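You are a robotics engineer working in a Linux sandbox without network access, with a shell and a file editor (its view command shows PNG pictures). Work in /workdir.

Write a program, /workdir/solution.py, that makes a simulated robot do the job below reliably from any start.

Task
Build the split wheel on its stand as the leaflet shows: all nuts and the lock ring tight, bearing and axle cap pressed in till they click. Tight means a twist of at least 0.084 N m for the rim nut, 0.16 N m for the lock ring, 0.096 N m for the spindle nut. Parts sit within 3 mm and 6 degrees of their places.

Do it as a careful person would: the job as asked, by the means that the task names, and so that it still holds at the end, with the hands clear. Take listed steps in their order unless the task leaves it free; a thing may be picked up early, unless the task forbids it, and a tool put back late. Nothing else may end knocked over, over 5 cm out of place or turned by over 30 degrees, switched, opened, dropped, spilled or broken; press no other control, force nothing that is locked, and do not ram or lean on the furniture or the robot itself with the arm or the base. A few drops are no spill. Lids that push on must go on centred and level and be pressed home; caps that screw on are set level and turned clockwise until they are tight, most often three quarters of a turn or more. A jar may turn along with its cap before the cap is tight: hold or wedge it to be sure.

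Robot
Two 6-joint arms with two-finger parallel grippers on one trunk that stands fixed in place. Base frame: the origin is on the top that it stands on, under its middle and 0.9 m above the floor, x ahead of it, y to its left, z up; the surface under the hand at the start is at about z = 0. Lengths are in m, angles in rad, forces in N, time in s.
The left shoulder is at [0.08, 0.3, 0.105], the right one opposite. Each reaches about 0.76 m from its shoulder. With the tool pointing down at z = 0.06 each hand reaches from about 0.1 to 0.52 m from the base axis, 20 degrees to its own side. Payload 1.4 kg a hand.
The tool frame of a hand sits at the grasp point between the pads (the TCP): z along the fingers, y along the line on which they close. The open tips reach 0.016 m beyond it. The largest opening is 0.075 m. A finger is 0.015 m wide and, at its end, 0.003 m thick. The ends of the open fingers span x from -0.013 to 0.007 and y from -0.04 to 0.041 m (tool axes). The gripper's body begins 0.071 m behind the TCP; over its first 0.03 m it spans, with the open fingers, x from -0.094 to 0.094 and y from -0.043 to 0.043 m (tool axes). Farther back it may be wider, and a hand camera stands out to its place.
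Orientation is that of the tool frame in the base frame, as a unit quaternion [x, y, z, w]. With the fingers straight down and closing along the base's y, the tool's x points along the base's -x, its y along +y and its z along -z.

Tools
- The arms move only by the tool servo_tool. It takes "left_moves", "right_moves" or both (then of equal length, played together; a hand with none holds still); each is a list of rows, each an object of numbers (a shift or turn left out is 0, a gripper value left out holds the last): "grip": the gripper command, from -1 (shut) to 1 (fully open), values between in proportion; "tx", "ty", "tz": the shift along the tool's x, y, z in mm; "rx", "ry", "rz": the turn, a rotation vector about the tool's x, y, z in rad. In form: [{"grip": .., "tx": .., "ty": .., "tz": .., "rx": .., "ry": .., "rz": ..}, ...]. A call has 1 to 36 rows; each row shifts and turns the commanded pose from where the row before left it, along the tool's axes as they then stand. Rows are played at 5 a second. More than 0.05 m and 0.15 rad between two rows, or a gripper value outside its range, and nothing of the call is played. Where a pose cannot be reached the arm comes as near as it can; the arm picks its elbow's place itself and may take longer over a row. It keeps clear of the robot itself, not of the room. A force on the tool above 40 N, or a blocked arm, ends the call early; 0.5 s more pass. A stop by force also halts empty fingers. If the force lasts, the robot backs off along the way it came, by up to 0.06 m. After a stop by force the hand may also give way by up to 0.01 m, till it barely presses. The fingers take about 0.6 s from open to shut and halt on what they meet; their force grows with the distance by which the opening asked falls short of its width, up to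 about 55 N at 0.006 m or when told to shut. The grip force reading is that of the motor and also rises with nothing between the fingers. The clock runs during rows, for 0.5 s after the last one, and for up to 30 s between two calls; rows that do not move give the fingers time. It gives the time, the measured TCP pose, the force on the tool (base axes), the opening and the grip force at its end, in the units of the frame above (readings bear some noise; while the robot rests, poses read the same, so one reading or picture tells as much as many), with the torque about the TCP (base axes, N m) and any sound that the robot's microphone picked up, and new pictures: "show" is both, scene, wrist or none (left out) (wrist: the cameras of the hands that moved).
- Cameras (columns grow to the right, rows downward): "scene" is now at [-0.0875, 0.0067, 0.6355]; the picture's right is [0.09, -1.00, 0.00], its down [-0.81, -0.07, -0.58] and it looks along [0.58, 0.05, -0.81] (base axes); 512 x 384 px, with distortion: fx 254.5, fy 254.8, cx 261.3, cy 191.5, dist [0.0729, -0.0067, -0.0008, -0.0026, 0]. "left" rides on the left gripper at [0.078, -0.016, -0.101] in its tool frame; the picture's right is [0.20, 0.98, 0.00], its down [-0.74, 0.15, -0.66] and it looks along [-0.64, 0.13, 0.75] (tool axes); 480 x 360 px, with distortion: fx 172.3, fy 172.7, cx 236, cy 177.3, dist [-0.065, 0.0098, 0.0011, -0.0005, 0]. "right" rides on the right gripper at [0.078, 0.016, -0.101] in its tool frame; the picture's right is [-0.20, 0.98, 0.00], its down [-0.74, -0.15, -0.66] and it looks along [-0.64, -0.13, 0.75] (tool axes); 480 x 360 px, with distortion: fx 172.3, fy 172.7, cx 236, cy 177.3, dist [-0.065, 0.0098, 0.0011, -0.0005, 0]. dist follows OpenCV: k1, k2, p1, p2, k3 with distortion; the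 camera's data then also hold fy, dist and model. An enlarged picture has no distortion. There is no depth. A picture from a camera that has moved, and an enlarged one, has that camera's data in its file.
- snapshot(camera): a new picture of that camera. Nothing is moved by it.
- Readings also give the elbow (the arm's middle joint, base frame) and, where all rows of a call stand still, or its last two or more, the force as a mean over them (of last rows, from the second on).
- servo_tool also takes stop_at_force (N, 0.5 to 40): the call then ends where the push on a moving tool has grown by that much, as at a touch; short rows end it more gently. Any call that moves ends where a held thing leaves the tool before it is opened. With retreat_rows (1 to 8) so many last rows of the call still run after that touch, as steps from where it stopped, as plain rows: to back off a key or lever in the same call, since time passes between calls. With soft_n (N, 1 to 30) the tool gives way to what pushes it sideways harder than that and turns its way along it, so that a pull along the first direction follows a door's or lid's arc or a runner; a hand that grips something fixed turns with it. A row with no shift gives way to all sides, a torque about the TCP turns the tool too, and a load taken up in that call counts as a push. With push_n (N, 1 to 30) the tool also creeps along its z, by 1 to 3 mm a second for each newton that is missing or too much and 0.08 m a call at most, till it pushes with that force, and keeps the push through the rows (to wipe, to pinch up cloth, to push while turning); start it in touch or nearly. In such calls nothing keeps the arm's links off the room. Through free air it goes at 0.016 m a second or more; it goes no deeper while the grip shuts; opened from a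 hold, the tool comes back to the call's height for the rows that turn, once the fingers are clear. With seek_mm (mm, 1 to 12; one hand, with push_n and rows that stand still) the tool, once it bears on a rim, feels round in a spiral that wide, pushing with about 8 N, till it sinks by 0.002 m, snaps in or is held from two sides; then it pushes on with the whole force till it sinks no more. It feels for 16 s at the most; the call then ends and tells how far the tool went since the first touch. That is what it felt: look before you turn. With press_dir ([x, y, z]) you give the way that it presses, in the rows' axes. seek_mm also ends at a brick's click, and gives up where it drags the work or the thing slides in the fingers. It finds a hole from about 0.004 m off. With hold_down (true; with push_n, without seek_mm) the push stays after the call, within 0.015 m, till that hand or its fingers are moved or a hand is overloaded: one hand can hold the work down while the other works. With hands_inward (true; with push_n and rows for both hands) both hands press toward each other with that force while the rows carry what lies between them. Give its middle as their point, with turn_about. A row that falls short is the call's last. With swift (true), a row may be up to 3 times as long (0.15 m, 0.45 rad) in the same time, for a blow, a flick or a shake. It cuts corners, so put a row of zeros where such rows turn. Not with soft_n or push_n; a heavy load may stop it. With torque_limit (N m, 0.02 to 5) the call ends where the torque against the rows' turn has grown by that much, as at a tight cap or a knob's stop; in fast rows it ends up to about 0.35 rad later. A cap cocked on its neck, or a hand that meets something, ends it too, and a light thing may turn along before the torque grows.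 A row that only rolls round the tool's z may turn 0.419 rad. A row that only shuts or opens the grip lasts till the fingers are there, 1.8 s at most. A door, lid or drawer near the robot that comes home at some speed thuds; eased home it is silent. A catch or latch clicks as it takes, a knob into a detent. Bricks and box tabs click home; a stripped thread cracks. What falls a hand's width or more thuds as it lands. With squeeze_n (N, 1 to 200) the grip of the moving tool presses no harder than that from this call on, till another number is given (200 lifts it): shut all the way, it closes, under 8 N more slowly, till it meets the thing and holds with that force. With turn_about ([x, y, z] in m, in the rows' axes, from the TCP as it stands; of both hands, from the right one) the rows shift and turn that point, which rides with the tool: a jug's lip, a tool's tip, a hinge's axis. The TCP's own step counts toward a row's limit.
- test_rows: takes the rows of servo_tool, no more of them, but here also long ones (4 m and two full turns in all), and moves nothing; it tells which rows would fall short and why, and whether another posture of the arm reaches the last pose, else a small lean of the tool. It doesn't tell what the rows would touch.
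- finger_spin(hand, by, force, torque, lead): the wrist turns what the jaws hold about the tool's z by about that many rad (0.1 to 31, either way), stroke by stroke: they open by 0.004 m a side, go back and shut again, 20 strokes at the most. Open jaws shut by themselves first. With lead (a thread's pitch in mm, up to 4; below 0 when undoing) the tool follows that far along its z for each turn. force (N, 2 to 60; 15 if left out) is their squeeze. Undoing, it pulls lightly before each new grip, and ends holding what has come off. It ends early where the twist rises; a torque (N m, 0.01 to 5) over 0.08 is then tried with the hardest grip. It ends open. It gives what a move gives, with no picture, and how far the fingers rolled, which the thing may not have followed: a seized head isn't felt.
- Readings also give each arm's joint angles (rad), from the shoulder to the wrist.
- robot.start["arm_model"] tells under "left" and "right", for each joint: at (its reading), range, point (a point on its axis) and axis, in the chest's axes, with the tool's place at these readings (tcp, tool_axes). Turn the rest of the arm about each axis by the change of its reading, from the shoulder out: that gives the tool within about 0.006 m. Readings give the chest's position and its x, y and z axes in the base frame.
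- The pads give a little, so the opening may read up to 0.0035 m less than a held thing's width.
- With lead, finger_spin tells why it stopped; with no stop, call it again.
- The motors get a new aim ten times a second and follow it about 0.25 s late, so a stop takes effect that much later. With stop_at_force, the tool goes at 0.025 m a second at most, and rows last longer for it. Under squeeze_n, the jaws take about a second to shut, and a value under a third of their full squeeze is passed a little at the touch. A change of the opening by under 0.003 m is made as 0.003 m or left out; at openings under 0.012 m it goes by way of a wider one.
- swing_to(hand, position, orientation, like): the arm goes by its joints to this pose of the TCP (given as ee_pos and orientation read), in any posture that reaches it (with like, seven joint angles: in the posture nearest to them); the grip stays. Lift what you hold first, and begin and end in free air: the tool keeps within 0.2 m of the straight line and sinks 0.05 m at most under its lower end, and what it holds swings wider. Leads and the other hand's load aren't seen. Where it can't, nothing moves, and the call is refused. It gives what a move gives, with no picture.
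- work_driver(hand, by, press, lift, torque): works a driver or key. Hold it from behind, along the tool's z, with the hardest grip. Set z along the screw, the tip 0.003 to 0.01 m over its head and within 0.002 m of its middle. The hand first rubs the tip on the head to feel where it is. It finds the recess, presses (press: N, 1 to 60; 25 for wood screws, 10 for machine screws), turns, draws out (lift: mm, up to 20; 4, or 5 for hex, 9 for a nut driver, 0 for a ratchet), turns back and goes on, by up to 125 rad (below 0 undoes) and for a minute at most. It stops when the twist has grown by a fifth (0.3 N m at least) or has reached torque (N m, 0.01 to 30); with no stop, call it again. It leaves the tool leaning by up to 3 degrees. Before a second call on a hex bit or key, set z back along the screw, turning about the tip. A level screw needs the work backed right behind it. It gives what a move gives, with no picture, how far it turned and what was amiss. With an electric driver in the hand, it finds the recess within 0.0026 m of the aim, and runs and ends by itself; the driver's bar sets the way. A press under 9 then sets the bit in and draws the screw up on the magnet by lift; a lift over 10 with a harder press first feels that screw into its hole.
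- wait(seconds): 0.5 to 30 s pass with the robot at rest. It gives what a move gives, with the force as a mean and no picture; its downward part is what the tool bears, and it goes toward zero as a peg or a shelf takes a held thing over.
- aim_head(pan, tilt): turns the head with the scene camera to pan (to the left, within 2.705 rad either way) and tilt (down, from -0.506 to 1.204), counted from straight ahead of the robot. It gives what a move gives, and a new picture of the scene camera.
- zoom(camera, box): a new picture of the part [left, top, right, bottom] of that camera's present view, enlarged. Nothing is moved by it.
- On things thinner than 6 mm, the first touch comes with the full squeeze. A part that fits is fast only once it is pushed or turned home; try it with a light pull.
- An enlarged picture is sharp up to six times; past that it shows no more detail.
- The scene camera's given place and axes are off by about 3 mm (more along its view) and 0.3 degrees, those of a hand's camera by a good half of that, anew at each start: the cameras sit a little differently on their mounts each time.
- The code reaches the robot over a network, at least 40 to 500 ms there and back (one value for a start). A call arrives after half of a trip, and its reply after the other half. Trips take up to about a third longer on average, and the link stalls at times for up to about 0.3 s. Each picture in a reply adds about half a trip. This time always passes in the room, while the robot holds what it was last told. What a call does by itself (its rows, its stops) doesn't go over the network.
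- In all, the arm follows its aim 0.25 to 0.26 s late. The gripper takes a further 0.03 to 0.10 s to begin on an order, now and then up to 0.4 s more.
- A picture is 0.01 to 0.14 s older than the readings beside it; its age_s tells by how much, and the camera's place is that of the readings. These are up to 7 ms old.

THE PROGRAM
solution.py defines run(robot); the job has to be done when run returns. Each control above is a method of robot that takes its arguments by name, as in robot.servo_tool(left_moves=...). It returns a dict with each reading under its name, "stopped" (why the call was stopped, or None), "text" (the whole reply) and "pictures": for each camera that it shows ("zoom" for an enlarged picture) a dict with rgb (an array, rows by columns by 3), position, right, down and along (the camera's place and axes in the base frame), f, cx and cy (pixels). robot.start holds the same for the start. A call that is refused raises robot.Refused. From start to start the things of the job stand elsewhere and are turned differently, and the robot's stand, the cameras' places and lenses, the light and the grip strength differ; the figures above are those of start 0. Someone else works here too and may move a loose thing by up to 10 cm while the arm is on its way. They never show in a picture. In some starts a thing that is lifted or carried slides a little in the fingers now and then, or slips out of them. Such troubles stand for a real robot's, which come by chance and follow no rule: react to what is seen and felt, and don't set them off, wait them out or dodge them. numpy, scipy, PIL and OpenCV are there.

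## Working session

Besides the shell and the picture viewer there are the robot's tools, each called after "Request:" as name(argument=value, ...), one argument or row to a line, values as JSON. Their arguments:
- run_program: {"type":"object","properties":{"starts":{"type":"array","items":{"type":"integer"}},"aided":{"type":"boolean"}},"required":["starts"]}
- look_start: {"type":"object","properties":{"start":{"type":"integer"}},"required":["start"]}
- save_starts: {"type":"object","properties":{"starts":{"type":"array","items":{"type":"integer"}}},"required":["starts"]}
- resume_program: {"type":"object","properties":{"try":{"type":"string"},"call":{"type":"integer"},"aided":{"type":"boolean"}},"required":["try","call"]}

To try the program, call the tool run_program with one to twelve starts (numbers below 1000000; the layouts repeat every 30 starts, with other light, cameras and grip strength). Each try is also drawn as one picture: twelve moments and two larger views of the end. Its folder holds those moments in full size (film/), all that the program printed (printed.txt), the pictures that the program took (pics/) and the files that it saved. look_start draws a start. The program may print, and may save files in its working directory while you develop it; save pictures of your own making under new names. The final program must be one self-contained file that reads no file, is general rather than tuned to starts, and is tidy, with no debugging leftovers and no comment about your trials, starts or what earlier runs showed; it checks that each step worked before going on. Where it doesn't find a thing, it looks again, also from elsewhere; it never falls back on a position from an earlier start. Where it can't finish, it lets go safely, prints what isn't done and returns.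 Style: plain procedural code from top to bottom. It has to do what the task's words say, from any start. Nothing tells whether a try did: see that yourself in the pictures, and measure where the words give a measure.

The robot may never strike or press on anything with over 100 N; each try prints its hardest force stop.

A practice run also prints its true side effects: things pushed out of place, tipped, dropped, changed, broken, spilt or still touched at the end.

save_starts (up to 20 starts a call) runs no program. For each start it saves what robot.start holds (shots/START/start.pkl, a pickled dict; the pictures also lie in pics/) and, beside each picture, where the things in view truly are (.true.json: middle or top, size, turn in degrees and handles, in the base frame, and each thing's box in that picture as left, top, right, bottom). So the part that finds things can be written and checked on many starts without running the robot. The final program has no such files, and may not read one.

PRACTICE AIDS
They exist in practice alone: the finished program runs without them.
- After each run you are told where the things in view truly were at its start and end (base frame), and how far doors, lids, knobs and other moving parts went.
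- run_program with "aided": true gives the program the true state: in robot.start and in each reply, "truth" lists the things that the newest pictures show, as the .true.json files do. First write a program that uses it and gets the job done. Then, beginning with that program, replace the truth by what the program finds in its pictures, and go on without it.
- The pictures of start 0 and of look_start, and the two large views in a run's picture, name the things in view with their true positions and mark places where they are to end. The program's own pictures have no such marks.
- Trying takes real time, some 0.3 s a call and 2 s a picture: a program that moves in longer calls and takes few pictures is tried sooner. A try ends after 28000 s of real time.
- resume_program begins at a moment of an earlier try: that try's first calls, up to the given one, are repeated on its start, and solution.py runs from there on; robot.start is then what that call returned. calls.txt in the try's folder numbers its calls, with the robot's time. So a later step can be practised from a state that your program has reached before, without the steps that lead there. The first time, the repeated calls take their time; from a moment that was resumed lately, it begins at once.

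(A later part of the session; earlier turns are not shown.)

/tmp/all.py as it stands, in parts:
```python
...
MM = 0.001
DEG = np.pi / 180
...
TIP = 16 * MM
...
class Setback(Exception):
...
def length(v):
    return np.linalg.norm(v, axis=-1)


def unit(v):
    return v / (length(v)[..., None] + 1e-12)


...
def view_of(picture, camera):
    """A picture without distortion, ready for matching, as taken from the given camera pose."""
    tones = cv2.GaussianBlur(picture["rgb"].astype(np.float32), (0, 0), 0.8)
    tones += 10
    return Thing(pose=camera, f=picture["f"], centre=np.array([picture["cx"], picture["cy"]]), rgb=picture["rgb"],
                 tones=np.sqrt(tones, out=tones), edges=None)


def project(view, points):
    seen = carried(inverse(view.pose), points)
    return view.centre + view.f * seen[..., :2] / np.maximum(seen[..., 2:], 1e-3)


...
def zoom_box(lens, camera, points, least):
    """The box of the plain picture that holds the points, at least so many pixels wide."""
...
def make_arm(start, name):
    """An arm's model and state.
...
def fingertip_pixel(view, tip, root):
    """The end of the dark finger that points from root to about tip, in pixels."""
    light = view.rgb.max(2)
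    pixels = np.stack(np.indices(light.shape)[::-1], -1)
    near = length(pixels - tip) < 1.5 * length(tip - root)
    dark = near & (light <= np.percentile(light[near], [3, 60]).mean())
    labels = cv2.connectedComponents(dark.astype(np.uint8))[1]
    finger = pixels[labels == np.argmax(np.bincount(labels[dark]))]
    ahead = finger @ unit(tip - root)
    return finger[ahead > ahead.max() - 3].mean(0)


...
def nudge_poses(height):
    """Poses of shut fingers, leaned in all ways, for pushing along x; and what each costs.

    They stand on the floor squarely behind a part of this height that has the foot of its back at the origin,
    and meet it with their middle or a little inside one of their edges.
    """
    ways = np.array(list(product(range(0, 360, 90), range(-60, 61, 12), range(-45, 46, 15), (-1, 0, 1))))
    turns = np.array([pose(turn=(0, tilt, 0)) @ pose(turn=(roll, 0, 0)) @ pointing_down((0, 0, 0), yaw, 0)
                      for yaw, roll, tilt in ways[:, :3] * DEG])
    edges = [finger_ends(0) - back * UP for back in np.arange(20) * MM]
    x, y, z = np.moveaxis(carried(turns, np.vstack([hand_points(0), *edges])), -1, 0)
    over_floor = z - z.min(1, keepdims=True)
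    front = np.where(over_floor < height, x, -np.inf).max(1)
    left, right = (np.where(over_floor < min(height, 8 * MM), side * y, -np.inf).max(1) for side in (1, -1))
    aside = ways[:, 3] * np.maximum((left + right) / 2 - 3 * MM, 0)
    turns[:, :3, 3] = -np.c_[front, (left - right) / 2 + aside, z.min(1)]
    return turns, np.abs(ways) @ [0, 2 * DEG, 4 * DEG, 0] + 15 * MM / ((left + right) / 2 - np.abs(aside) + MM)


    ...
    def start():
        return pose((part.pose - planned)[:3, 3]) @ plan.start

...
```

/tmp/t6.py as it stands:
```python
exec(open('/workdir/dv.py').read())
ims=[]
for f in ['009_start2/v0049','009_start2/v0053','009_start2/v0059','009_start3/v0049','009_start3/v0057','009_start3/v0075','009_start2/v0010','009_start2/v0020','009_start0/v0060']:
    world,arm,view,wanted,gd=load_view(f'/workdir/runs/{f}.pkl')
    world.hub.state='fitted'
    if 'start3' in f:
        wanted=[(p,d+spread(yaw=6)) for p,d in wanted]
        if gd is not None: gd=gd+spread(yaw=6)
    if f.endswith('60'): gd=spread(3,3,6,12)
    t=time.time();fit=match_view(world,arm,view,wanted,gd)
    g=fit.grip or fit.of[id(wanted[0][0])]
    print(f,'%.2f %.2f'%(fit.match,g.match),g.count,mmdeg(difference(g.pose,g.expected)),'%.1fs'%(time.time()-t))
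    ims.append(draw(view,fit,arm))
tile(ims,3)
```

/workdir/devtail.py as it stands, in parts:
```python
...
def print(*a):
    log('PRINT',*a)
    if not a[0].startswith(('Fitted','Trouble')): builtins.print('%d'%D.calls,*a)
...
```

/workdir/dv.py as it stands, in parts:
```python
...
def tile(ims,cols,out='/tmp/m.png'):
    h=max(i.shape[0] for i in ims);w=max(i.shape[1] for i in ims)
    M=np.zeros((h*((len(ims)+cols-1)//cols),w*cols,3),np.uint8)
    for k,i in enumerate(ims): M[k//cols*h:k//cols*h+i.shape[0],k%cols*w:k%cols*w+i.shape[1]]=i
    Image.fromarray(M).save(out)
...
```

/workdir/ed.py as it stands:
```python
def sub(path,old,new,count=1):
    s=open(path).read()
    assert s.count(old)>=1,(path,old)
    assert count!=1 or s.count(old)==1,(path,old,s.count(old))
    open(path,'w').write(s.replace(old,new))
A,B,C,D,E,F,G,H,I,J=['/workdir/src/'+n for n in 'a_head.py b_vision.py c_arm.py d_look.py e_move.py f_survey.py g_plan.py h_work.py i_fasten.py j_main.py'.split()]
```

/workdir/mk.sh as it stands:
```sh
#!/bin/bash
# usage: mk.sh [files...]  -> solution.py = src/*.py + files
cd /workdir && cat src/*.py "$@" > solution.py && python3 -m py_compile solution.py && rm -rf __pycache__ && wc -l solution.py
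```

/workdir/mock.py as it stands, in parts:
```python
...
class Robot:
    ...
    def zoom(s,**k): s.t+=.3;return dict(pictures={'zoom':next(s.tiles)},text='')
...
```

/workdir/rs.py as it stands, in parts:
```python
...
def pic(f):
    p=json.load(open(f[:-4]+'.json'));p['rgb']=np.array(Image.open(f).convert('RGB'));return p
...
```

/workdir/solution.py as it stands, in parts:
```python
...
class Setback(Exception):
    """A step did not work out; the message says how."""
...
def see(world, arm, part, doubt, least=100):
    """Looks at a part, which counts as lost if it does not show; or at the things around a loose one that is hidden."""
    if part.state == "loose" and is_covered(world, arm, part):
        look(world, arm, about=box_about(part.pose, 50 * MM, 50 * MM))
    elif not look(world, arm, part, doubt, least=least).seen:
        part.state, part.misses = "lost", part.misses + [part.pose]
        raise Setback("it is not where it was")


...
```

```bash
cd /workdir; cat /tmp/mm.py; ls runs/025_start7/v*.jpg | xargs -n1 basename | tr '\n' ' '; echo; sed -n '/ 34 .*TAKE rim nut/,/ 61 .*TAKE axle cap/p' runs/025_start7/log.txt | cut -c1-210 | grep -vE "covered" | head -70
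```

```text
import sys,glob
from PIL import Image
d=sys.argv[1];ims=[Image.open(f'{d}/v{int(n):04d}.jpg').resize((480,360)) for n in sys.argv[2:]]
c=3;M=Image.new('RGB',(480*c,360*((len(ims)+c-1)//c)))
for k,i in enumerate(ims): M.paste(i,(k%c*480,k//c*360))
M.save('/tmp/m.png')
v0016.jpg v0018.jpg v0020.jpg v0022.jpg v0024.jpg v0027.jpg v0029.jpg v0031.jpg v0038.jpg v0041.jpg v0043.jpg v0045.jpg v0047.jpg v0049.jpg v0051.jpg v0054.jpg v0056.jpg v0058.jpg v0064.jpg v0066.jpg v0069.jpg v0071.jpg v0073.jpg v0078.jpg v0080.jpg v0083.jpg v0085.jpg v0087.jpg v0088.jpg v0090.jpg v0092.jpg v0094.jpg v0096.jpg v0098.jpg v0101.jpg v0104.jpg v0109.jpg v0111.jpg v0113.jpg v0115.jpg v0120.jpg v0122.jpg v0124.jpg v0126.jpg v0131.jpg v0133.jpg v0135.jpg v0137.jpg v0140.jpg v0142.jpg v0144.jpg v0149.jpg v0152.jpg v0154.jpg v0156.jpg v0161.jpg v0164.jpg v0166.jpg v0168.jpg v0170.jpg v0173.jpg v0176.jpg v0178.jpg 
  34   79.5  TAKE rim nut plan right cost 13.3 pitch 20
  34   79.5   CALL_UP right
  34   79.5    PARK left
  35   83.4      > l 10  F [-0.20 -0.90 -0.60] Tq [0.00 0.01 -0.01] w 74.8 gf 0.1 z 167.5 q5,7 [1.4 0.07]  
  35   83.4     =travel left [170.0 470.0 170.0] yaw 57 0.075 -> None miss [-1.0 -0.94 1.8 0.11 -0.18 0.18] lag [-0.98 -0.93 1.8] 
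  36   83.4    =calibrate_mount right -> False  
  36   83.4    LOOK_FROM_AFAR right [313.7 93.8 59.0] 0.5
  37   89.8      > r 20  F [-1.3 -1.3 -1.3] Tq [0.01 -0.01 0.02] w 75.1 gf 0.0 z 151.9 q5,7 [1.4 0.57]  
  37   89.8     =travel right [237.3 63.8 151.4] yaw 30 -> None miss [0.33 0.16 -0.49 -0.25 0.05 0.04] lag [0.33 0.16 -0.49] 
  38   89.8     look m=0.90 n=634 dtool [7.2 -10.3 -9.5 -2.4 1.8 -4.0]  
  39   89.8    =calibrate_mount right -> False  
  39   89.8    LOOK_FROM_AFAR right [313.7 93.8 59.0] -0.5
  40   95.0      > r 11  F [-0.10 0.70 0.60] Tq [-0.03 -0.03 -0.01] w 75.1 gf 0.1 z 158.7 q5,7 [1.3 -0.36]  
  40   95.0     =travel right [281.0 18.6 151.4] yaw 75 -> None miss [0.26 -0.09 2.3 0.39 -0.38 0.23] lag [0.21 -0.14 2.4] 
  41   95.0     look m=0.89 n=556 dtool [-3.1 3.4 0.04 -0.10 0.27 0.32]  
  42  101.2    > r 15  F [-0.20 -0.80 -0.10] Tq [-0.02 -0.04 0.00] w 27.0 gf 0.2 z 60.8 q5,7 [1.3 -1.3]  
  42  101.2   =travel right [400.5 -55.8 49.7] yaw 119 0.027 -> None miss [0.75 -1.8 -2.9 -0.55 0.09 0.12] lag [0.86 -1.7 -3.0] 1.4s
  43  101.2   look m=0.89 n=265 dtool [4.6 3.5 0.23 0.26 -0.56 0.02] | rim nut m=0.84 n=76 d [-0.06 0.21 0.01 0.00 0.00 0.92] TRUTH [402.0 -62.0 14.0] t0 y-90.0  
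  44  104.2    > r 7  F [-0.10 0.00 -0.20] Tq [-0.01 0.00 0.01] w 27.0 gf 0.0 z 34.5 q5,7 [1.2 -1.3]  
  44  104.2   =move right [400.3 -55.7 27.3] yaw 120 -> None miss [-0.57 0.85 0.45 0.28 0.05 0.32] lag [0.11 -1.0 -2.4] 
  44  104.2   HOME_IN right rim nut 2 2.5 1.5
  45  104.2    look m=0.93 n=206 dtool [-0.12 -0.48 -0.98 0.08 0.04 0.02] | rim nut m=0.92 n=173 d [-0.25 -0.11 0.05 0.00 0.00 0.38] TRUTH [402.0 -62.0 14.0] t0 y-90.0  
  46  107.9     > r 10  F [0.30 0.90 0.60] Tq [0.01 -0.02 -0.01] w 27.0 gf 0.0 z 32.9 q5,7 [1.2 -1.3]  
  46  107.9    =move right [400.1 -55.8 27.3] yaw 120 {'run_up': np.True_} -> None miss [0.98 1.7 3.1 0.34 -0.06 -0.35] lag [1.1 0.60 0.75] 
  47  107.9    look m=0.93 n=191 dtool [0.10 -0.00 -0.28 0.03 -0.01 -0.01] | rim nut m=0.92 n=173 d [-0.06 -0.00 0.04 0.00 0.00 0.02] TRUTH [402.0 -62.0 14.0] t0 y-90.0  
  48  111.5     > r 10  F [-0.20 -0.20 0.20] Tq [0.01 -0.01 0.00] w 27.0 gf 0.0 z 38.7 q5,7 [1.2 -1.3]  
  48  111.5    =move right [400.0 -55.8 27.3] yaw 120 {'run_up': np.True_} -> None miss [-0.32 -1.7 -2.3 -0.17 0.13 -0.02] lag [0.76 -1.2 -1.6] 
  49  111.5    look m=0.90 n=234 dtool [0.04 -0.10 0.02 0.02 -0.01 -0.01] | rim nut m=0.88 n=170 d [-0.06 -0.05 0.02 0.00 0.00 0.14] TRUTH [402.0 -62.0 14.0] t0 y-90.0  
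  50  115.0     > r 9  F [-0.80 0.30 0.40] Tq [-0.01 -0.01 0.00] w 27.0 gf 0.1 z 38.2 q5,7 [1.2 -1.3]  
  50  115.0    =move right [399.9 -55.8 27.4] yaw 120 {'run_up': np.True_} -> None miss [-1.1 1.1 -1.8 0.04 0.15 0.30] lag [-0.38 0.00 -3.4] 
  51  115.0    look m=0.92 n=211 dtool [-0.11 0.24 -0.09 0.02 -0.01 -0.01] | rim nut m=0.91 n=170 d [0.05 -0.08 0.02 0.00 0.00 -0.00] TRUTH [402.0 -62.0 14.0] t0 y-90.0  
  52  117.0   > r 1 {'squeeze_n': 200} F [-0.50 -0.10 0.80] Tq [-0.01 0.00 -0.01] w 11.6 gf 52.7 z 37.9 q5,7 [1.2 -1.3]  
  53  119.4    > r 8  F [-2.2 -1.9 -0.80] Tq [-0.03 -0.05 -0.01] w 11.6 gf 53.7 z 59.9 q5,7 [1.3 -1.3]  
  53  119.4   =move right [400.9 -57.0 56.3] yaw 120 0.006 -> None miss [0.07 1.4 5.3 0.57 -0.46 -0.14] lag [0.88 0.24 3.9] 
  54  119.4   look m=0.92 n=118 dtool [-0.00 0.38 0.27 0.05 -0.01 -0.03] | held m=0.99 n=92 d [-0.27 -0.13 -0.14 0.08 0.19 0.01]  
  54  119.4  SET_DOWN right
  54  119.4   =plan_rest right -> [330.2 0.28 9.3] yaw 165  
  55  129.1    > r 35  F [0.20 0.60 -0.60] Tq [0.01 0.03 0.01] w 11.6 gf 53.1 z 72.5 q5,7 [0.83 1.9]  
  55  129.1   =travel right [330.7 -2.8 54.1] yaw -75 -> None miss [-1.6 0.27 -6.5 -0.51 0.96 0.03] lag [-0.45 0.67 -2.5] 
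  56  129.1   look m=0.90 n=476 dtool [0.95 -2.0 2.0 -0.28 -0.11 0.06] | held m=1.00 n=57 d [-0.03 -0.02 -0.10 -0.09 0.06 0.05]  
  57  132.6    > r 9  F [0.20 -0.50 0.00] Tq [-0.01 -0.02 0.01] w 11.6 gf 53.2 z 46.9 q5,7 [0.75 1.9]  
  57  132.6   =move right [330.8 -2.8 37.2] yaw -75 0.004 -> None miss [-1.5 0.25 0.23 0.10 0.26 0.22] lag [-2.1 0.78 -2.3] 
  58  132.6   look m=0.89 n=353 dtool [0.94 -1.5 0.12 -0.07 -0.03 -0.19] | held m=0.93 n=57 d [-0.03 0.01 -0.12 0.11 0.07 0.08]  
  59  135.4    > r 5  F [-0.90 -1.1 2.3] Tq [-0.07 0.01 -0.01] w 11.6 gf 53.1 z 39.0 q5,7 [0.73 1.9]  
  59  135.4   =move right [330.8 -2.8 27.8] yaw -75 0.004 -> None miss [1.0 0.05 -1.4 0.08 -0.49 0.06] lag [-1.2 0.80 -3.6] 
  59  135.4   LET_GO right loose [329.0 0.20 9.0] yaw 165
  60  136.8     > r 3  F [0.60 -0.10 -0.10] Tq [0.03 -0.01 0.01] w 19.7 gf 0.0 z 39.3 q5,7 [0.73 1.9]  
  60  136.8    =move right [329.8 -2.8 29.2] yaw -75 {'opening': 0.02} -> None miss [0.21 0.00 -0.31 0.09 -0.06 -0.01] lag [0.16 0.01 -0.28] 
  60  136.8    WITHDRAW right
  61  139.0      > r 6  F [0.40 0.00 -0.40] Tq [0.00 -0.04 -0.04] w 19.7 gf 0.0 z 59.9 q5,7 [0.82 1.9]  
  61  139.0     =move right [329.5 -2.8 53.5] yaw -75 -> None miss [0.63 1.3 3.3 0.22 -0.14 0.06] lag [0.65 1.3 3.4] 
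  61  139.0 RESULT rim nut [-19.8 -129.2 -61.0 0.00 0.00 164.7] TRUTH [332.0 -3.0 22.0] t1 y74.0
  61  139.0 CHECKPOINT axle cap
  61  139.0 RELOCATE axle cap
  61  139.0  =plan_lift axle cap -> plan left cost 16.8 pitch 35  
  61  139.0  TAKE axle cap plan left cost 16.8 pitch 35
```

View /workdir/runs/025_start7/film.png

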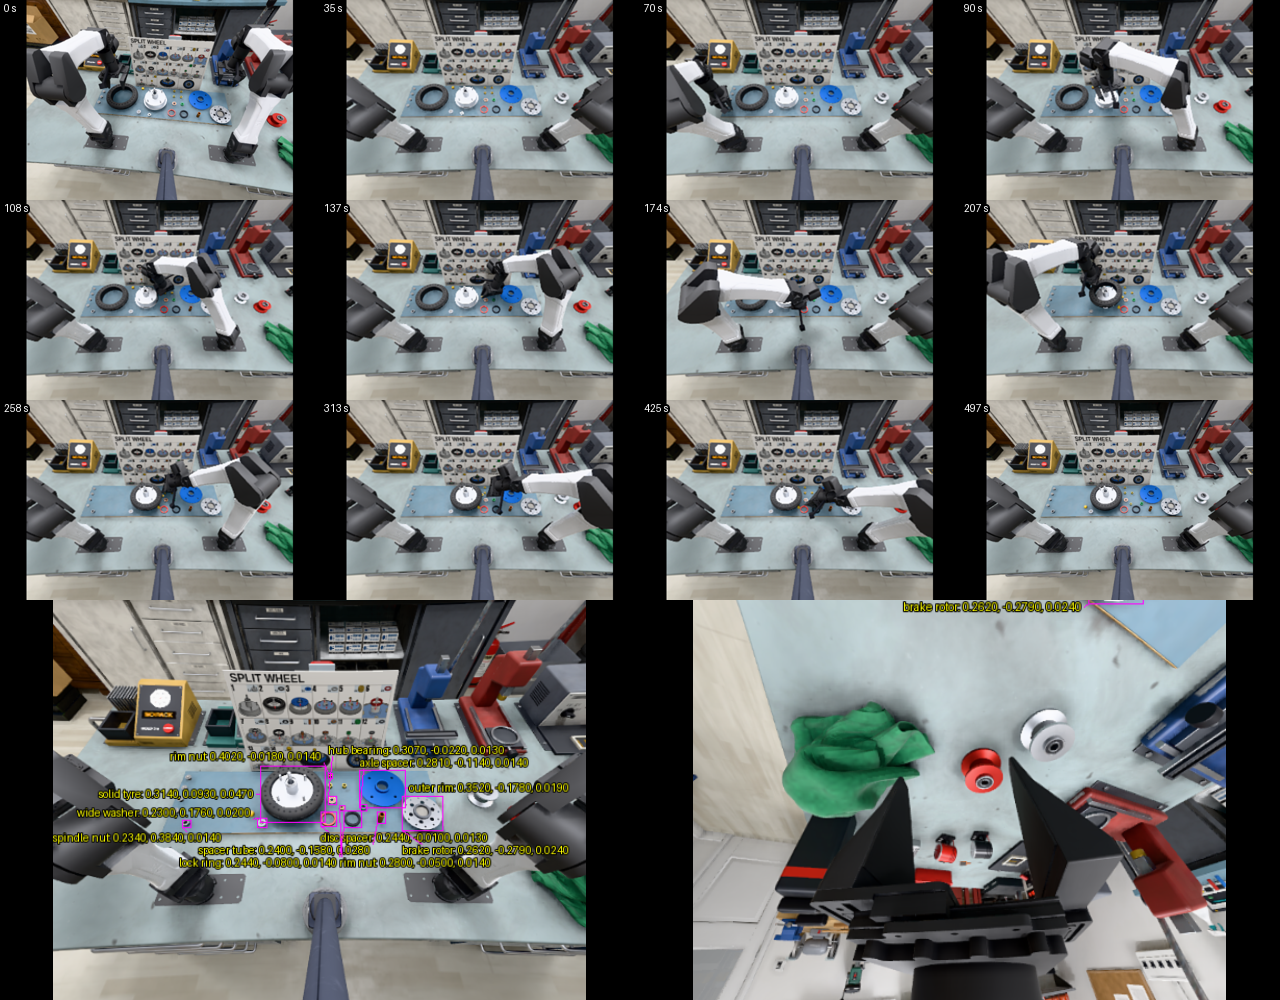

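```bash
cd /workdir; for f in runs/0{19,20,21,23,24,25}_start*/log.txt; do echo "$f $(grep -o 'calibrate_mount [a-z]* -> [A-Za-z]*' $f | awk '{printf "%s:%s ",substr($2,1,1),substr($4,1,1)}')"; done 2>/dev/null; python3 - <<'EOF'
from PIL import Image
import glob
d='/workdir/runs/025_start7/'
print(sorted(glob.glob(d+'pics/03*'))[:20])
EOF
python3 /tmp/mm.py runs/025_start7 101 104 109 113 120 131
```

```text
runs/019_start*/log.txt 
runs/020_start*/log.txt 
runs/021_start*/log.txt 
runs/023_start0/log.txt l:T r:T 
runs/023_start1/log.txt l:T 
runs/023_start2/log.txt l:T r:T 
runs/023_start3/log.txt l:T r:T 
runs/023_start6/log.txt l:T 
runs/023_start7/log.txt l:T r:F r:F 
runs/024_start0/log.txt l:T r:T 
runs/024_start1/log.txt l:T r:T 
runs/024_start2/log.txt l:T r:T 
runs/024_start3/log.txt l:T r:T 
runs/024_start6/log.txt l:T 
runs/024_start7/log.txt l:T r:F r:F 
runs/025_start0/log.txt l:T r:T 
runs/025_start1/log.txt l:T r:T 
runs/025_start2/log.txt l:T r:T 
runs/025_start3/log.txt l:T r:T 
runs/025_start7/log.txt l:T r:F r:F 
['/workdir/runs/025_start7/pics/032_zoom.json', '/workdir/runs/025_start7/pics/032_zoom.png', '/workdir/runs/025_start7/pics/035_zoom.json', '/workdir/runs/025_start7/pics/035_zoom.png', '/workdir/runs/025_start7/pics/037_zoom.json', '/workdir/runs/025_start7/pics/037_zoom.png']
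```

View /tmp/m.png

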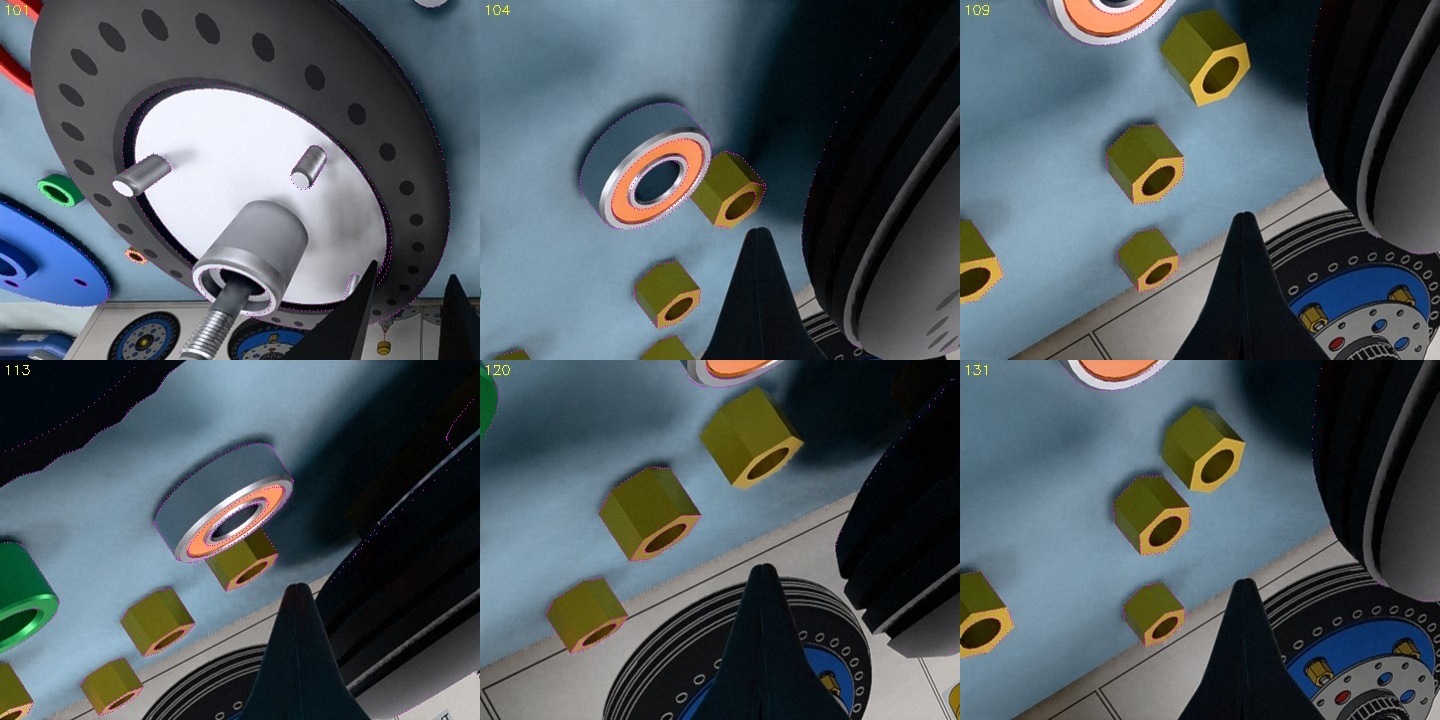

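```bash
cd /workdir; export OMP_NUM_THREADS=1 OPENBLAS_NUM_THREADS=1; ls runs/025_start7/pics | tr '\n' ' ' | cut -c1-900; cat rs.py | head -20; grep -n "def pic" -A8 *.py | head -20
```

```text
000_left.json 000_left.png 000_right.json 000_right.png 000_scene.json 000_scene.png 004_scene.json 004_scene.png 005_zoom.json 005_zoom.png 006_zoom.json 006_zoom.png 007_zoom.json 007_zoom.png 008_zoom.json 008_zoom.png 009_zoom.json 009_zoom.png 010_zoom.json 010_zoom.png 011_zoom.json 011_zoom.png 012_zoom.json 012_zoom.png 013_zoom.json 013_zoom.png 014_zoom.json 014_zoom.png 015_zoom.json 015_zoom.png 018_zoom.json 018_zoom.png 021_zoom.json 021_zoom.png 024_zoom.json 024_zoom.png 026_zoom.json 026_zoom.png 029_zoom.json 029_zoom.png 032_zoom.json 032_zoom.png 035_zoom.json 035_zoom.png 037_zoom.json 037_zoom.png 044_zoom.json 044_zoom.png 047_zoom.json 047_zoom.png 048_zoom.json 048_zoom.png 051_zoom.json 051_zoom.png 054_zoom.json 054_zoom.png 056_zoom.json 056_zoom.png 059_zoom.json 059_zoom.png 061_zoom.json 061_zoom.png 064_zoom.json 064_zoom.png 067_zoom.json 067_zoom.png 070
"""replay helpers for pictures saved by a run"""
from dv import *
import dv
def pic(f):
    p=json.load(open(f[:-4]+'.json'));p['rgb']=np.array(Image.open(f).convert('RGB'));return p
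def surveys(d):
    fs=sorted(glob.glob(d+'/pics/*.png'));out=[]
    for k,f in enumerate(fs):
        if f.endswith('scene.png') and not f.endswith('000_scene.png'):
            t=fs[k+1:k+11]
            if len(t)==10 and all('zoom' in x for x in t): out.append([pic(x) for x in t])
    return out
def prepared(tiles):
    w=empty_world();v=dv.overview(tiles,tiles[0]['position']);v.viewer,v.gain=viewer_at(v.pose,spread()),1.0
    if not dv.find_board(w,v): return None,v
    v.gain=dv.colour_gain(w,v,1.0);w.leaflet,bb=dv.find_leaflet(w,v);w.boxes=[w.board,w.leaflet,bb];return w,v
rs.py:4:def pic(f):
rs.py-5-    p=json.load(open(f[:-4]+'.json'));p['rgb']=np.array(Image.open(f).convert('RGB'));return p
rs.py-6-def surveys(d):
rs.py-7-    fs=sorted(glob.glob(d+'/pics/*.png'));out=[]
rs.py-8-    for k,f in enumerate(fs):
rs.py-9-        if f.endswith('scene.png') and not f.endswith('000_scene.png'):
rs.py-10-            t=fs[k+1:k+11]
rs.py-11-            if len(t)==10 and all('zoom' in x for x in t): out.append([pic(x) for x in t])
rs.py-12-    return out
```

```bash
cd /workdir; export OMP_NUM_THREADS=1 OPENBLAS_NUM_THREADS=1; cat > /tmp/cm.py <<'EOF'
import sys;sys.path.insert(0,'/workdir')
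from rs import *
d='runs/025_start7'
fs=sorted(glob.glob(d+'/pics/*zoom.png'))
for f in fs[10:26]:
    p=json.load(open(f[:-4]+'.json'));print(f[-12:],np.round(p['position'],3),round(p['f']),round(p['cx']),round(p['cy']))
EOF
python3 /tmp/cm.py; sed -n 30,45p runs/025_start7/calls.txt | cut -c1-150
```

```text
015_zoom.png [0.13 0.39 0.26] 537 250 245
018_zoom.png [0.13 0.11 0.23] 606 245 302
021_zoom.png [0.2  0.23 0.23] 598 243 303
024_zoom.png [0.24 0.19 0.15] 499 249 292
026_zoom.png [0.24 0.2  0.13] 815 235 274
029_zoom.png [0.24 0.2  0.13] 815 250 274
032_zoom.png [0.24 0.2  0.16] 815 250 270
035_zoom.png [0.17 0.33 0.15] 502 246 235
037_zoom.png [0.18 0.33 0.14] 502 246 235
044_zoom.png [ 0.13 -0.38  0.26] 539 231 248
047_zoom.png [0.14 0.03 0.23] 617 244 306
048_zoom.png [0.14 0.03 0.23] 539 231 248
051_zoom.png [ 0.24 -0.06  0.24] 616 242 298
054_zoom.png [ 0.41 -0.09  0.18] 500 236 271
056_zoom.png [ 0.4  -0.09  0.15] 816 245 269
059_zoom.png [ 0.4  -0.09  0.15] 815 254 265
30 73.1 s servo_tool
31 73.5 s zoom
32 75.8 s servo_tool
33 77.3 s servo_tool
34 79.5 s servo_tool
35 83.4 s servo_tool
36 83.7 s zoom
37 89.8 s servo_tool
38 90.1 s zoom
39 91.1 s zoom
40 95.0 s servo_tool
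41 95.3 s zoom
42 101.2 s servo_tool
43 101.5 s zoom
44 104.2 s servo_tool
45 104.6 s zoom
```

```bash
cd /workdir; export OMP_NUM_THREADS=1 OPENBLAS_NUM_THREADS=1; cat > /tmp/cm.py <<'EOF'
import sys;sys.path.insert(0,'/workdir')
from rs import *
d='runs/025_start7';start=pickle.load(open('shots/7/start.pkl','rb'));ims=[]
for name,n in(('left','015'),('right','044'),('right','048')):
    arm=make_arm(start,name);p=pic(f'{d}/pics/{n}_zoom.png');arm.width=0.0751
    tips,roots=(np.array([(7*MM,side*(arm.width/2+out),z) for side in(1,-1)]) for out,z in((1.3*MM,TIP),(2.5*MM,2*MM)))
    view=view_of(p,arm.mount)
    pixels=np.array([fingertip_pixel(view,*pair) for pair in zip(project(view,tips),project(view,roots))])
    rays=np.c_[(pixels-view.centre)/view.f,[1,1]]@arm.mount[:3,:3].T
    depths=np.linalg.lstsq(rays.T*[1,-1],tips[0]-tips[1],rcond=None)[0];eyes=tips-depths[:,None]*rays
    print(name,n,pixels.ravel(),project(view,tips).ravel(),(eyes[0]-eyes[1])*1000,(eyes.mean(0)-arm.mount[:3,3])*1000)
    im=p['rgb'].copy()
    for u in pixels: cv2.circle(im,tuple(int(x) for x in u),3,(255,0,255),1)
    for u in project(view,tips): cv2.circle(im,tuple(int(x) for x in u),3,(0,255,0),1)
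    ims.append(im)
tile(ims,3)
EOF
python3 /tmp/cm.py
```

```text
left 015 [393.72 184.04  96.94 131.38] [399.81 184.92  98.   131.2 ] [-0.03  0.   -0.02] [ 1.39  0.68 -2.16]
right 044 [389.14 136.54  95.57 178.07] [384.99 130.8   82.23 185.06] [2.39 0.1  1.45] [ 3.04 -1.83 -4.7 ]
right 048 [352.12  90.83  79.57 191.83] [384.99 130.8   82.23 185.06] [-11.34   2.17  -5.95] [-1.11  4.67 -7.33]
```

View /tmp/m.png

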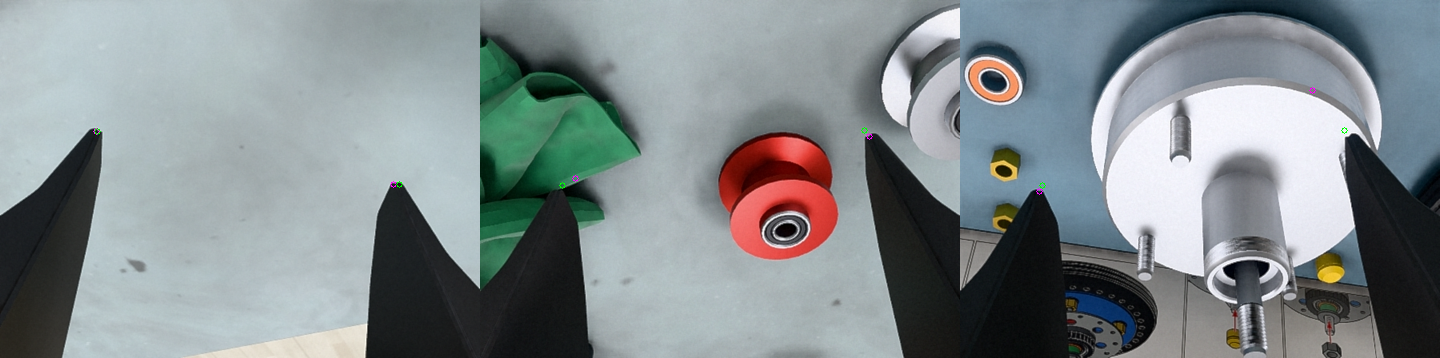

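```bash
cd /workdir; export OMP_NUM_THREADS=1 OPENBLAS_NUM_THREADS=1; cat > /tmp/cm.py <<'EOF'
import sys;sys.path.insert(0,'/workdir')
from rs import *
def tipp(view,tip,root,share):
    light=view.rgb.max(2);pixels=np.stack(np.indices(light.shape)[::-1],-1)
    near=length(pixels-tip)<1.5*length(tip-root)
    dark=near&(light<=np.percentile(light[near],[3,60])@[1-share,share])
    labels=cv2.connectedComponents(dark.astype(np.uint8))[1]
    finger=pixels[labels==np.argmax(np.bincount(labels[dark]))];ahead=finger@unit(tip-root)
    return finger[ahead>ahead.max()-3].mean(0)
for d in sorted(glob.glob('runs/018_*')+glob.glob('runs/022_*')+['runs/025_start7']):
    lens={n:pic(f'{d}/pics/000_{n}.png') for n in('left','right')}
    T0={'left':None,'right':None}
    s=int(d.split('start')[1])
    if not os.path.exists(f'shots/{s}/start.pkl'): continue
    start=pickle.load(open(f'shots/{s}/start.pkl','rb'))
    for f in sorted(glob.glob(d+'/pics/*zoom.json')):
        p=json.load(open(f))
        for name in('left','right'):
            arm=make_arm(start,name);arm.width=0.075
            tips,roots=(np.array([(7*MM,side*(arm.width/2+out),z) for side in(1,-1)]) for out,z in((1.3*MM,TIP),(2.5*MM,2*MM)))
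            b=zoom_box(arm.lens,arm.mount,np.vstack([tips*1.3,roots*[1,1.3,-5]]),100)
            key=(round(p['f']),round(p['cx']),round(p['cy']))
            if T0[name] is None and length(np.array(p['position'])[:2]-[0.13,0.39 if name=='left' else -0.38])<0.035: T0[name]=key
            if T0[name]!=key: continue
            view=view_of(pic(f[:-5]+'.png'),arm.mount);out=''
            for share in(0.5,0.25,0.12):
                pixels=np.array([tipp(view,*pair,share) for pair in zip(project(view,tips),project(view,roots))])
                rays=np.c_[(pixels-view.centre)/view.f,[1,1]]@arm.mount[:3,:3].T
                depths=np.linalg.lstsq(rays.T*[1,-1],tips[0]-tips[1],rcond=None)[0];eyes=tips-depths[:,None]*rays
                out+=' | %.1f %s'%(length(eyes[0]-eyes[1])*1000,np.round((eyes.mean(0)-arm.mount[:3,3])*1000,1))
            print(d[5:],name[0],f[-13:-10],out)
EOF
timeout 500 python3 /tmp/cm.py
```

```text
022_start113 l 015  | 0.3 [ 2.7  0.6 -3.8] | 0.2 [ 2.6  0.6 -3.5] | 0.3 [ 2.5  0.6 -3.1]
022_start113 r 630  | 0.2 [ 4.2 -2.3  0.3] | 0.1 [ 4.2 -2.2  0.5] | 0.2 [ 4.1 -2.3  0.6]
022_start117 l 015  | 0.4 [ 1.1 -0.2 -1.9] | 0.3 [ 1.  -0.1 -1.5] | 0.4 [ 1.  -0.1 -1.3]
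022_start117 r 600  | 7.7 [-11.8  -3.1  10.6] | 0.0 [0.9 0.9 0.8] | 0.1 [1.5 0.9 0.2]
022_start117 r 603  | 6.3 [  4.8   5.7 -11.4] | 13.3 [-2.7  3.3 -5.6] | 13.2 [-2.   3.8 -6.4]
022_start129 l 015  | 0.1 [-1.6  1.2  2.8] | 0.2 [-1.8  1.2  3.1] | 0.1 [-1.9  1.3  3.5]
022_start129 r 427  | 0.6 [0.8 0.8 0.1] | 0.5 [0.7 0.8 0.1] | 14.3 [ -0.5  -2.1 -11.8]
022_start130 l 015  | 0.2 [ 5.3 -1.1  1.2] | 0.1 [ 5.3 -1.1  1.3] | 0.2 [ 5.4 -1.1  1.4]
022_start130 r 617  | 0.2 [ 3.3 -0.5 -2.7] | 0.2 [ 3.3 -0.5 -2.7] | 0.3 [ 3.3 -0.6 -2.7]
022_start131 l 016  | 0.2 [ 4.4 -0.7 -5. ] | 0.1 [ 4.2 -0.6 -4.5] | 0.2 [ 4.2 -0.6 -4.4]
022_start131 r 432  | 16.0 [  1.3  -2.2 -12.6] | 0.1 [2.2 1.1 0.7] | 0.2 [2.2 1.1 0.7]
022_start131 r 435  | 1.5 [ -6.2  -0.2 -16.9] | 0.2 [2.1 1.  0.8] | 0.6 [1.3 0.7 2. ]
022_start133 l 015  | 0.0 [ 3.3  1.  -0.6] | 0.1 [ 3.1  1.1 -0.3] | 0.1 [ 3.2  1.1 -0.3]
022_start133 r 417  | 15.1 [  7.7  -4.6 -17.2] | 0.3 [ 4.8 -0.4  1.3] | 15.0 [  6.8  -4.5 -15.6]
022_start133 r 421  | 2.8 [  7.2   4.1 -38.2] | 15.5 [  3.8   5.4 -11.3] | 0.3 [ 3.6 -0.9  2.6]
022_start143 l 015  | 0.1 [ 2.1  1.4 -1.1] | 0.1 [ 2.   1.4 -0.8] | 0.0 [ 2.1  1.5 -0.7]
022_start143 r 691  | 0.2 [1.9 0.3 1.4] | 0.2 [1.9 0.3 1.7] | 0.3 [1.9 0.2 1.7]
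022_start144 l 015  | 0.3 [-0.   0.8 -0.7] | 0.3 [ 0.   0.9 -0.7] | 0.4 [-0.2  0.9 -0.1]
022_start144 r 582  | 0.1 [ 3.8  2.9 -1. ] | 0.1 [ 3.7  2.9 -0.8] | 0.0 [ 3.7  2.8 -0.6]
022_start150 l 015  | 0.3 [ 3.1  1.2 -0.9] | 0.2 [ 3.3  1.3 -1. ] | 0.3 [ 3.   1.4 -0.3]
022_start150 r 604  | 16.6 [ 0.6 -3.3 -7.6] | 0.3 [ 4.9 -0.8  1.1] | 0.5 [ 5.2 -1.   0.9]
022_start150 r 607  | 0.9 [  0.3  -0.9 -27.2] | 19.4 [-0.8 -0.2 -4.3] | 1.7 [ 8.3 -1.6 -2.5]
022_start152 l 015  | 0.3 [ 6.2  1.  -1.2] | 0.2 [ 6.   1.2 -0.8] | 0.3 [ 6.2  1.2 -1. ]
022_start152 r 662  | 0.5 [ 1.9 -1.2 -1.3] | 0.5 [ 1.9 -1.2 -1.2] | 8.1 [  5.2  -3.8 -14.3]
022_start159 l 015  | 0.3 [2.7 1.4 0.8] | 0.3 [2.8 1.5 1. ] | 0.3 [2.7 1.5 1.2]
022_start159 r 479  | 0.5 [ 1.2 -0.1  0.1] | 0.3 [ 1.2 -0.1  0.2] | 0.3 [ 1.  -0.2  0.6]
025_start7 l 015  | 0.0 [ 1.3  0.7 -2. ] | 0.1 [ 1.4  0.7 -1.9] | 0.1 [ 1.2  0.8 -1.5]
025_start7 r 044  | 2.8 [ 2.9 -1.8 -4.5] | 1.5 [ 4.5 -2.2 -5.6] | 1.1 [ 3.7 -2.  -4. ]
025_start7 r 048  | 13.0 [-1.2  4.6 -7.2] | 0.1 [-0.7 -0.3  4.1] | 0.2 [-0.7 -0.5  4.5]
```

```bash
cd /workdir; export OMP_NUM_THREADS=1 OPENBLAS_NUM_THREADS=1; grep PRINT runs/025_start2/log.txt | grep -v Fitted | cut -c1-140 | uniq -f2 -c; cat > /tmp/e3.py <<'EOF'
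exec(open('ed.py').read())
sub(D,'np.percentile(light[near], [3, 60]).mean())','np.percentile(light[near], [3, 60]) @ [0.75, 0.25])')
sub(G,'''    return turns, np.abs(ways) @ [0, 2 * DEG, 4 * DEG, 0] + 15 * MM / ((left + right) / 2 - np.abs(aside) + MM)
''','''    costs = np.abs(ways) @ [0, 2 * DEG, 4 * DEG, 0] + 15 * MM / ((left + right) / 2 - np.abs(aside) + MM)
    with_the_tips = length(turns[:, :2, 3]) < 30 * MM
    return turns[with_the_tips], costs[with_the_tips]
''')
EOF
python3 /tmp/e3.py; python3 - <<'EOF'
from dv import *
for h in (2.1,3,8,10,14,38):
    t,c=nudge_poses(h*MM);print(h,len(t),c.min(),c.max(),np.isfinite(c).all())
EOF
timeout 400 python3 cov3.py 9 -53,-45 100,104
```

```text
      8   64  140.5 PRINT Trouble with the spindle nut: there is no room to put it down.
      1   72  160.4 PRINT EXP setup failed spindle nut the spindle nut could not be fitted
      1  133  301.3 PRINT EXP freed rim nut
2.1 630 2.1428571428571423 15.397164671018121 True
3 634 2.1428571428571423 10.245775390209491 True
8 610 1.6901408450704223 8.985987755982986 True
10 594 1.6901408450704223 8.985987755982986 True
14 564 1.6901408450704223 8.985987755982986 True
38 400 1.6901408450704223 8.985987755982986 True
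    100             104             
-53 r46>L           r46>L           
-45 r?55>X          r45>L           
```

```bash
cd /workdir; export OMP_NUM_THREADS=1 OPENBLAS_NUM_THREADS=1; ./mk.sh; awk 'length>120{print FILENAME": "FNR": "length}' solution.py; python3 -m pyflakes solution.py 2>&1 | head; diff <(cat src_v10/*.py) solution.py; grep -n "def plan_nudge" -A34 solution.py
```

```text
2326 solution.py
python3.13: No module named pyflakes
895c895
<     dark = near & (light <= np.percentile(light[near], [3, 60]).mean())
---
>     dark = near & (light <= np.percentile(light[near], [3, 60]) @ [0.75, 0.25])
1487c1487
< def grasps_on(world, part, pitch, side, square):
---
> def grasps_on(world, part, pitch, side, snug):
1491c1491,1492
<     A square grasp takes a nut by its flats. A part that has fallen over is taken across its middle.
---
>     A part that has fallen over is taken across its middle. A snug grasp is for tight spots: it takes the part
>     near the fingers' straight edges, and a nut not only by its flats.
1494c1495
<     every = 4 if square and has_flats(kind) else 1
---
>     every = 4 if has_flats(kind) and not snug else 1
1499a1501
>     poses[:, :2, 3] -= snug * 4 * MM * unit(poses[:, :2, 0])
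1542c1544
< def ways_to_take(world, part, pitches, square=True):
---
> def ways_to_take(world, part, pitches, snug=False):
1543a1546
>     opening = opening_for(part.kind, 9 if snug else 14)
1546c1549
<             poses, allowed, feels = grasps_on(world, part, pitch, side, square)
---
>             poses, allowed, feels = grasps_on(world, part, pitch, side, snug)
1548c1551
<                 descent = (world, arm, poses, hover_height(part), opening_for(part.kind, 14), [part])
---
>                 descent = (world, arm, poses, hover_height(part), opening, [part])
1551c1554
<                     yield Thing(arm=arm, pitch=pitch, grasps=inverse(part.pose) @ poses, feels=feels,
---
>                     yield Thing(arm=arm, pitch=pitch, grasps=inverse(part.pose) @ poses, feels=feels, opening=opening,
1559c1562
<     return Thing(cost=costs[k], arm=way.arm, grasp=way.grasps[k], feels=way.feels[k])
---
>     return Thing(cost=costs[k], arm=way.arm, grasp=way.grasps[k], feels=way.feels[k], opening=way.opening)
1597,1598c1600,1601
<     for square in (True, False)[:1 + has_flats(part.kind)]:
<         for way in ways_to_take(world, part, (0, 10, -10, 20, -20, 28, -28, 35, -35, 42), square):
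---
>     for snug in (False, True):
>         for way in ways_to_take(world, part, (0, 10, -10, 20, -20, 28, -28, 35, -35, 42), snug):
1663c1666,1667
<     They stand on the floor squarely behind a part of this height that has the foot of its back at the origin.
---
>     They stand on the floor squarely behind a part of this height that has the foot of its back at the origin,
>     and meet it with their middle or a little inside one of their edges.
1665,1666c1669,1671
<     leans = np.array([(roll, tilt, 0) for roll in range(-60, 61, 12) for tilt in range(-45, 46, 15)]) * DEG
<     turns = np.array([pose(turn=turn) @ pointing_down((0, 0, 0), yaw, 0) for yaw in YAWS[::2] for turn in leans])
---
>     ways = np.array(list(product(range(0, 360, 90), range(-60, 61, 12), range(-45, 46, 15), (-1, 0, 1))))
>     turns = np.array([pose(turn=(0, tilt, 0)) @ pose(turn=(roll, 0, 0)) @ pointing_down((0, 0, 0), yaw, 0)
>                       for yaw, roll, tilt in ways[:, :3] * DEG])
1672,1673c1677,1681
<     turns[:, :3, 3] = -np.c_[front, (left - right) / 2, z.min(1)]
<     return turns, np.tile(np.abs(leans) @ [2, 4, 0], 12) + 30 * MM / (left + right)
---
>     aside = ways[:, 3] * np.maximum((left + right) / 2 - 3 * MM, 0)
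>     turns[:, :3, 3] = -np.c_[front, (left - right) / 2 + aside, z.min(1)]
>     costs = np.abs(ways) @ [0, 2 * DEG, 4 * DEG, 0] + 15 * MM / ((left + right) / 2 - np.abs(aside) + MM)
>     with_the_tips = length(turns[:, :2, 3]) < 30 * MM
>     return turns[with_the_tips], costs[with_the_tips]
1709,1710c1717
<             best = Thing(cost=costs[k], arm=arm, start=starts[k], shift=shift + 4 * MM * way, blind=blind[k],
<                          frees=frees)
---
>             best = Thing(cost=costs[k], arm=arm, start=starts[k], shift=shift + 4 * MM * way, frees=frees)
1833a1841,1846
> def is_covered(world, arm, part):
>     """Whether other things hide most of the part from the hand's camera."""
>     body = carried(part.pose, body_points(part.kind, 40))
>     return hidden(body, viewer_at(tool_pose(arm), spread(), arm), solids_of(standing(world, [part]))).mean() > 0.6
> 
> 
1835,1836c1848,1851
<     """Looks at a part, which counts as lost if it does not show."""
<     if not look(world, arm, part, doubt, least=least).seen:
---
>     """Looks at a part, which counts as lost if it does not show; or at the things around a loose one that is hidden."""
>     if part.state == "loose" and is_covered(world, arm, part):
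>         look(world, arm, about=box_about(part.pose, 50 * MM, 50 * MM))
>     elif not look(world, arm, part, doubt, least=least).seen:
1866c1881
<     approach(world, arm, above, planned, opening_for(kind, 14))
---
>     approach(world, arm, above, planned, plan.opening)
1923d1937
<     part.state = "lost" if plan.blind else "loose"
1927a1942
>         trim(arm)
2194c2209
<     neighbours = [other for other in standing(world, [part]) if other.state == "loose" and gap(other) < 24 * MM]
---
>     neighbours = [other for other in standing(world, [part]) if other.state == "loose" and gap(other) < 40 * MM]
1692:def plan_nudge(world, part):
1693-    """The best way for shut fingers to push a part, if possible to where it can be lifted; or None.
1694-
1695-    They come along their own axis to a start just over the floor.
1696-    """
1697-    body, others, best = carried(part.pose, surface_points(part.kind)), standing(world, [part]), None
1698-    middle, height = np.r_[body.mean(0)[:2], body[:, 2].min()], np.ptp(body[:, 2])
1699-    (turns, turn_costs), top = nudge_poses(height), middle + height * UP
1700-    ways = [(yaw, *way_out(world, part, about_z(yaw)[:3, 0])) for yaw in YAWS]
1701-    ways = [(yaw, shift, crowding, can_be_lifted_at(world, part, pose(shift) @ part.pose))
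1702-            for yaw, shift, crowding in ways if crowding < 0.95]
1703-    for (yaw, shift, crowding, frees), arm in product(ways, world.arms):
1704-        way = about_z(yaw)[:3, 0]
1705-        starts = pose(middle - (((middle - body) @ way).max() + 4 * MM) * way + 3 * MM * UP, yaw * UP) @ turns
1706-        ends, eyes = pose(shift + 4 * MM * way) @ starts, carried(starts @ DRAWN_BACK, arm.mount[None, :3, 3])
1707-        blind = part_distance(others, top + np.linspace(0.05, 1, 30)[:, None] * (eyes - top)) < 0
1708-        costs = 10 * crowding + turn_costs + change_cost(world, arm) + 6 * blind + 20 * (not frees)
1709-        least = best.cost if best else np.inf
1710-        for poses in (starts, ends, (starts + ends) / 2, starts @ DRAWN_BACK, ends @ DRAWN_BACK):
1711-            if (open_to := costs < least).any():
1712-                q, room = joints_for(arm, poses[open_to])
1713-                free = (room > 0.03) & (clearance(world, arm, q, 0, [part]) > 1.5 * MM)
1714-                costs[open_to] += np.where(free, np.exp(-room.clip(0) / 0.06), np.inf)
1715-        k = np.argmin(costs)
1716-        if costs[k] < least and find_route(world, arm, starts[k] @ DRAWN_BACK, arm.width) is not None:
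1717-            best = Thing(cost=costs[k], arm=arm, start=starts[k], shift=shift + 4 * MM * way, frees=frees)
1718-    return best
1719-
1720-
1721-def stroke_pose(place, height, yaw, pitch):
1722-    """The tool's pose for turning a nut that is so high over its seat, with the fingertips clear of the seat."""
1723-    return pose(place.pose[:3, 3] + max(height, 0.7 * MM) * UP) @ grasp_pose(place.kind, yaw, pitch)
1724-
1725-
1726-def plan_strokes(world, nut, place):
```

```bash
cd /workdir; export OMP_NUM_THREADS=1 OPENBLAS_NUM_THREADS=1; cat > /tmp/e4.py <<'EOF'
exec(open('ed.py').read())
sub(H,'''def is_covered(world''','''def lose(part, why):
    """Breaks the step off; the part has to be found anew, and less trust is put in the place where it was thought."""
    part.state, part.misses = "lost", part.misses + [part.pose]
    raise Setback(why)


def is_covered(world'''.replace('''Breaks the step off; the part has to be found anew, and less trust is put in the place where it was thought.''','''Breaks the step off. The part has to be found anew, with less trust in the place where it seemed to be.'''))
sub(H,'''        part.state, part.misses = "lost", part.misses + [part.pose]
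        raise Setback("it is not where it was")''','''        lose(part, "it is not where it was")''')
sub(H,'''        part.state = "lost"
        raise Setback("the hand met something on its way down")''','''        lose(part, "the hand met something on its way down")''')
sub(H,'''        part.state = "lost"
        raise Setback("the fingers did not get hold of it")''','''        lose(part, "the fingers did not get hold of it")''')
sub(J,'''        part.state, part.misses = "lost", part.misses + [part.pose]
        raise Setback("it can't be reached")''','''        lose(part, "it can't be reached")''')
EOF
python3 /tmp/e4.py; ./mk.sh devtail.py; python3 mock.py 3; grep -c RESULT /tmp/mock3/log.txt; grep -E "CRASH|Trouble" /tmp/mock3/log.txt; ./mk.sh; awk 'length>120{print FNR": "length}' solution.py; cp solution.py final_v3.py; rm -rf src_v11; cp -r src src_v11; tail -5 solution.py; grep -nE "open\(|import |pickle|truth" solution.py
```

```text
2453 solution.py
end 595 1208.3999999999946
sim time 1208.3999999999946 cpu 166.79750776290894
20
2328 solution.py
            print(f"Fitted the {place.kind}{place.remark}.")
            todo.pop(0)
    except TROUBLES as trouble:
        print(f"Stopped: {trouble}. Not done: {', '.join(place.kind for place in todo)}.")
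    put_away(world)
7:from itertools import product
8:from types import SimpleNamespace as Thing
10:import cv2
11:import numpy as np
12:from scipy.ndimage import map_coordinates
13:from scipy.spatial.transform import Rotation
```

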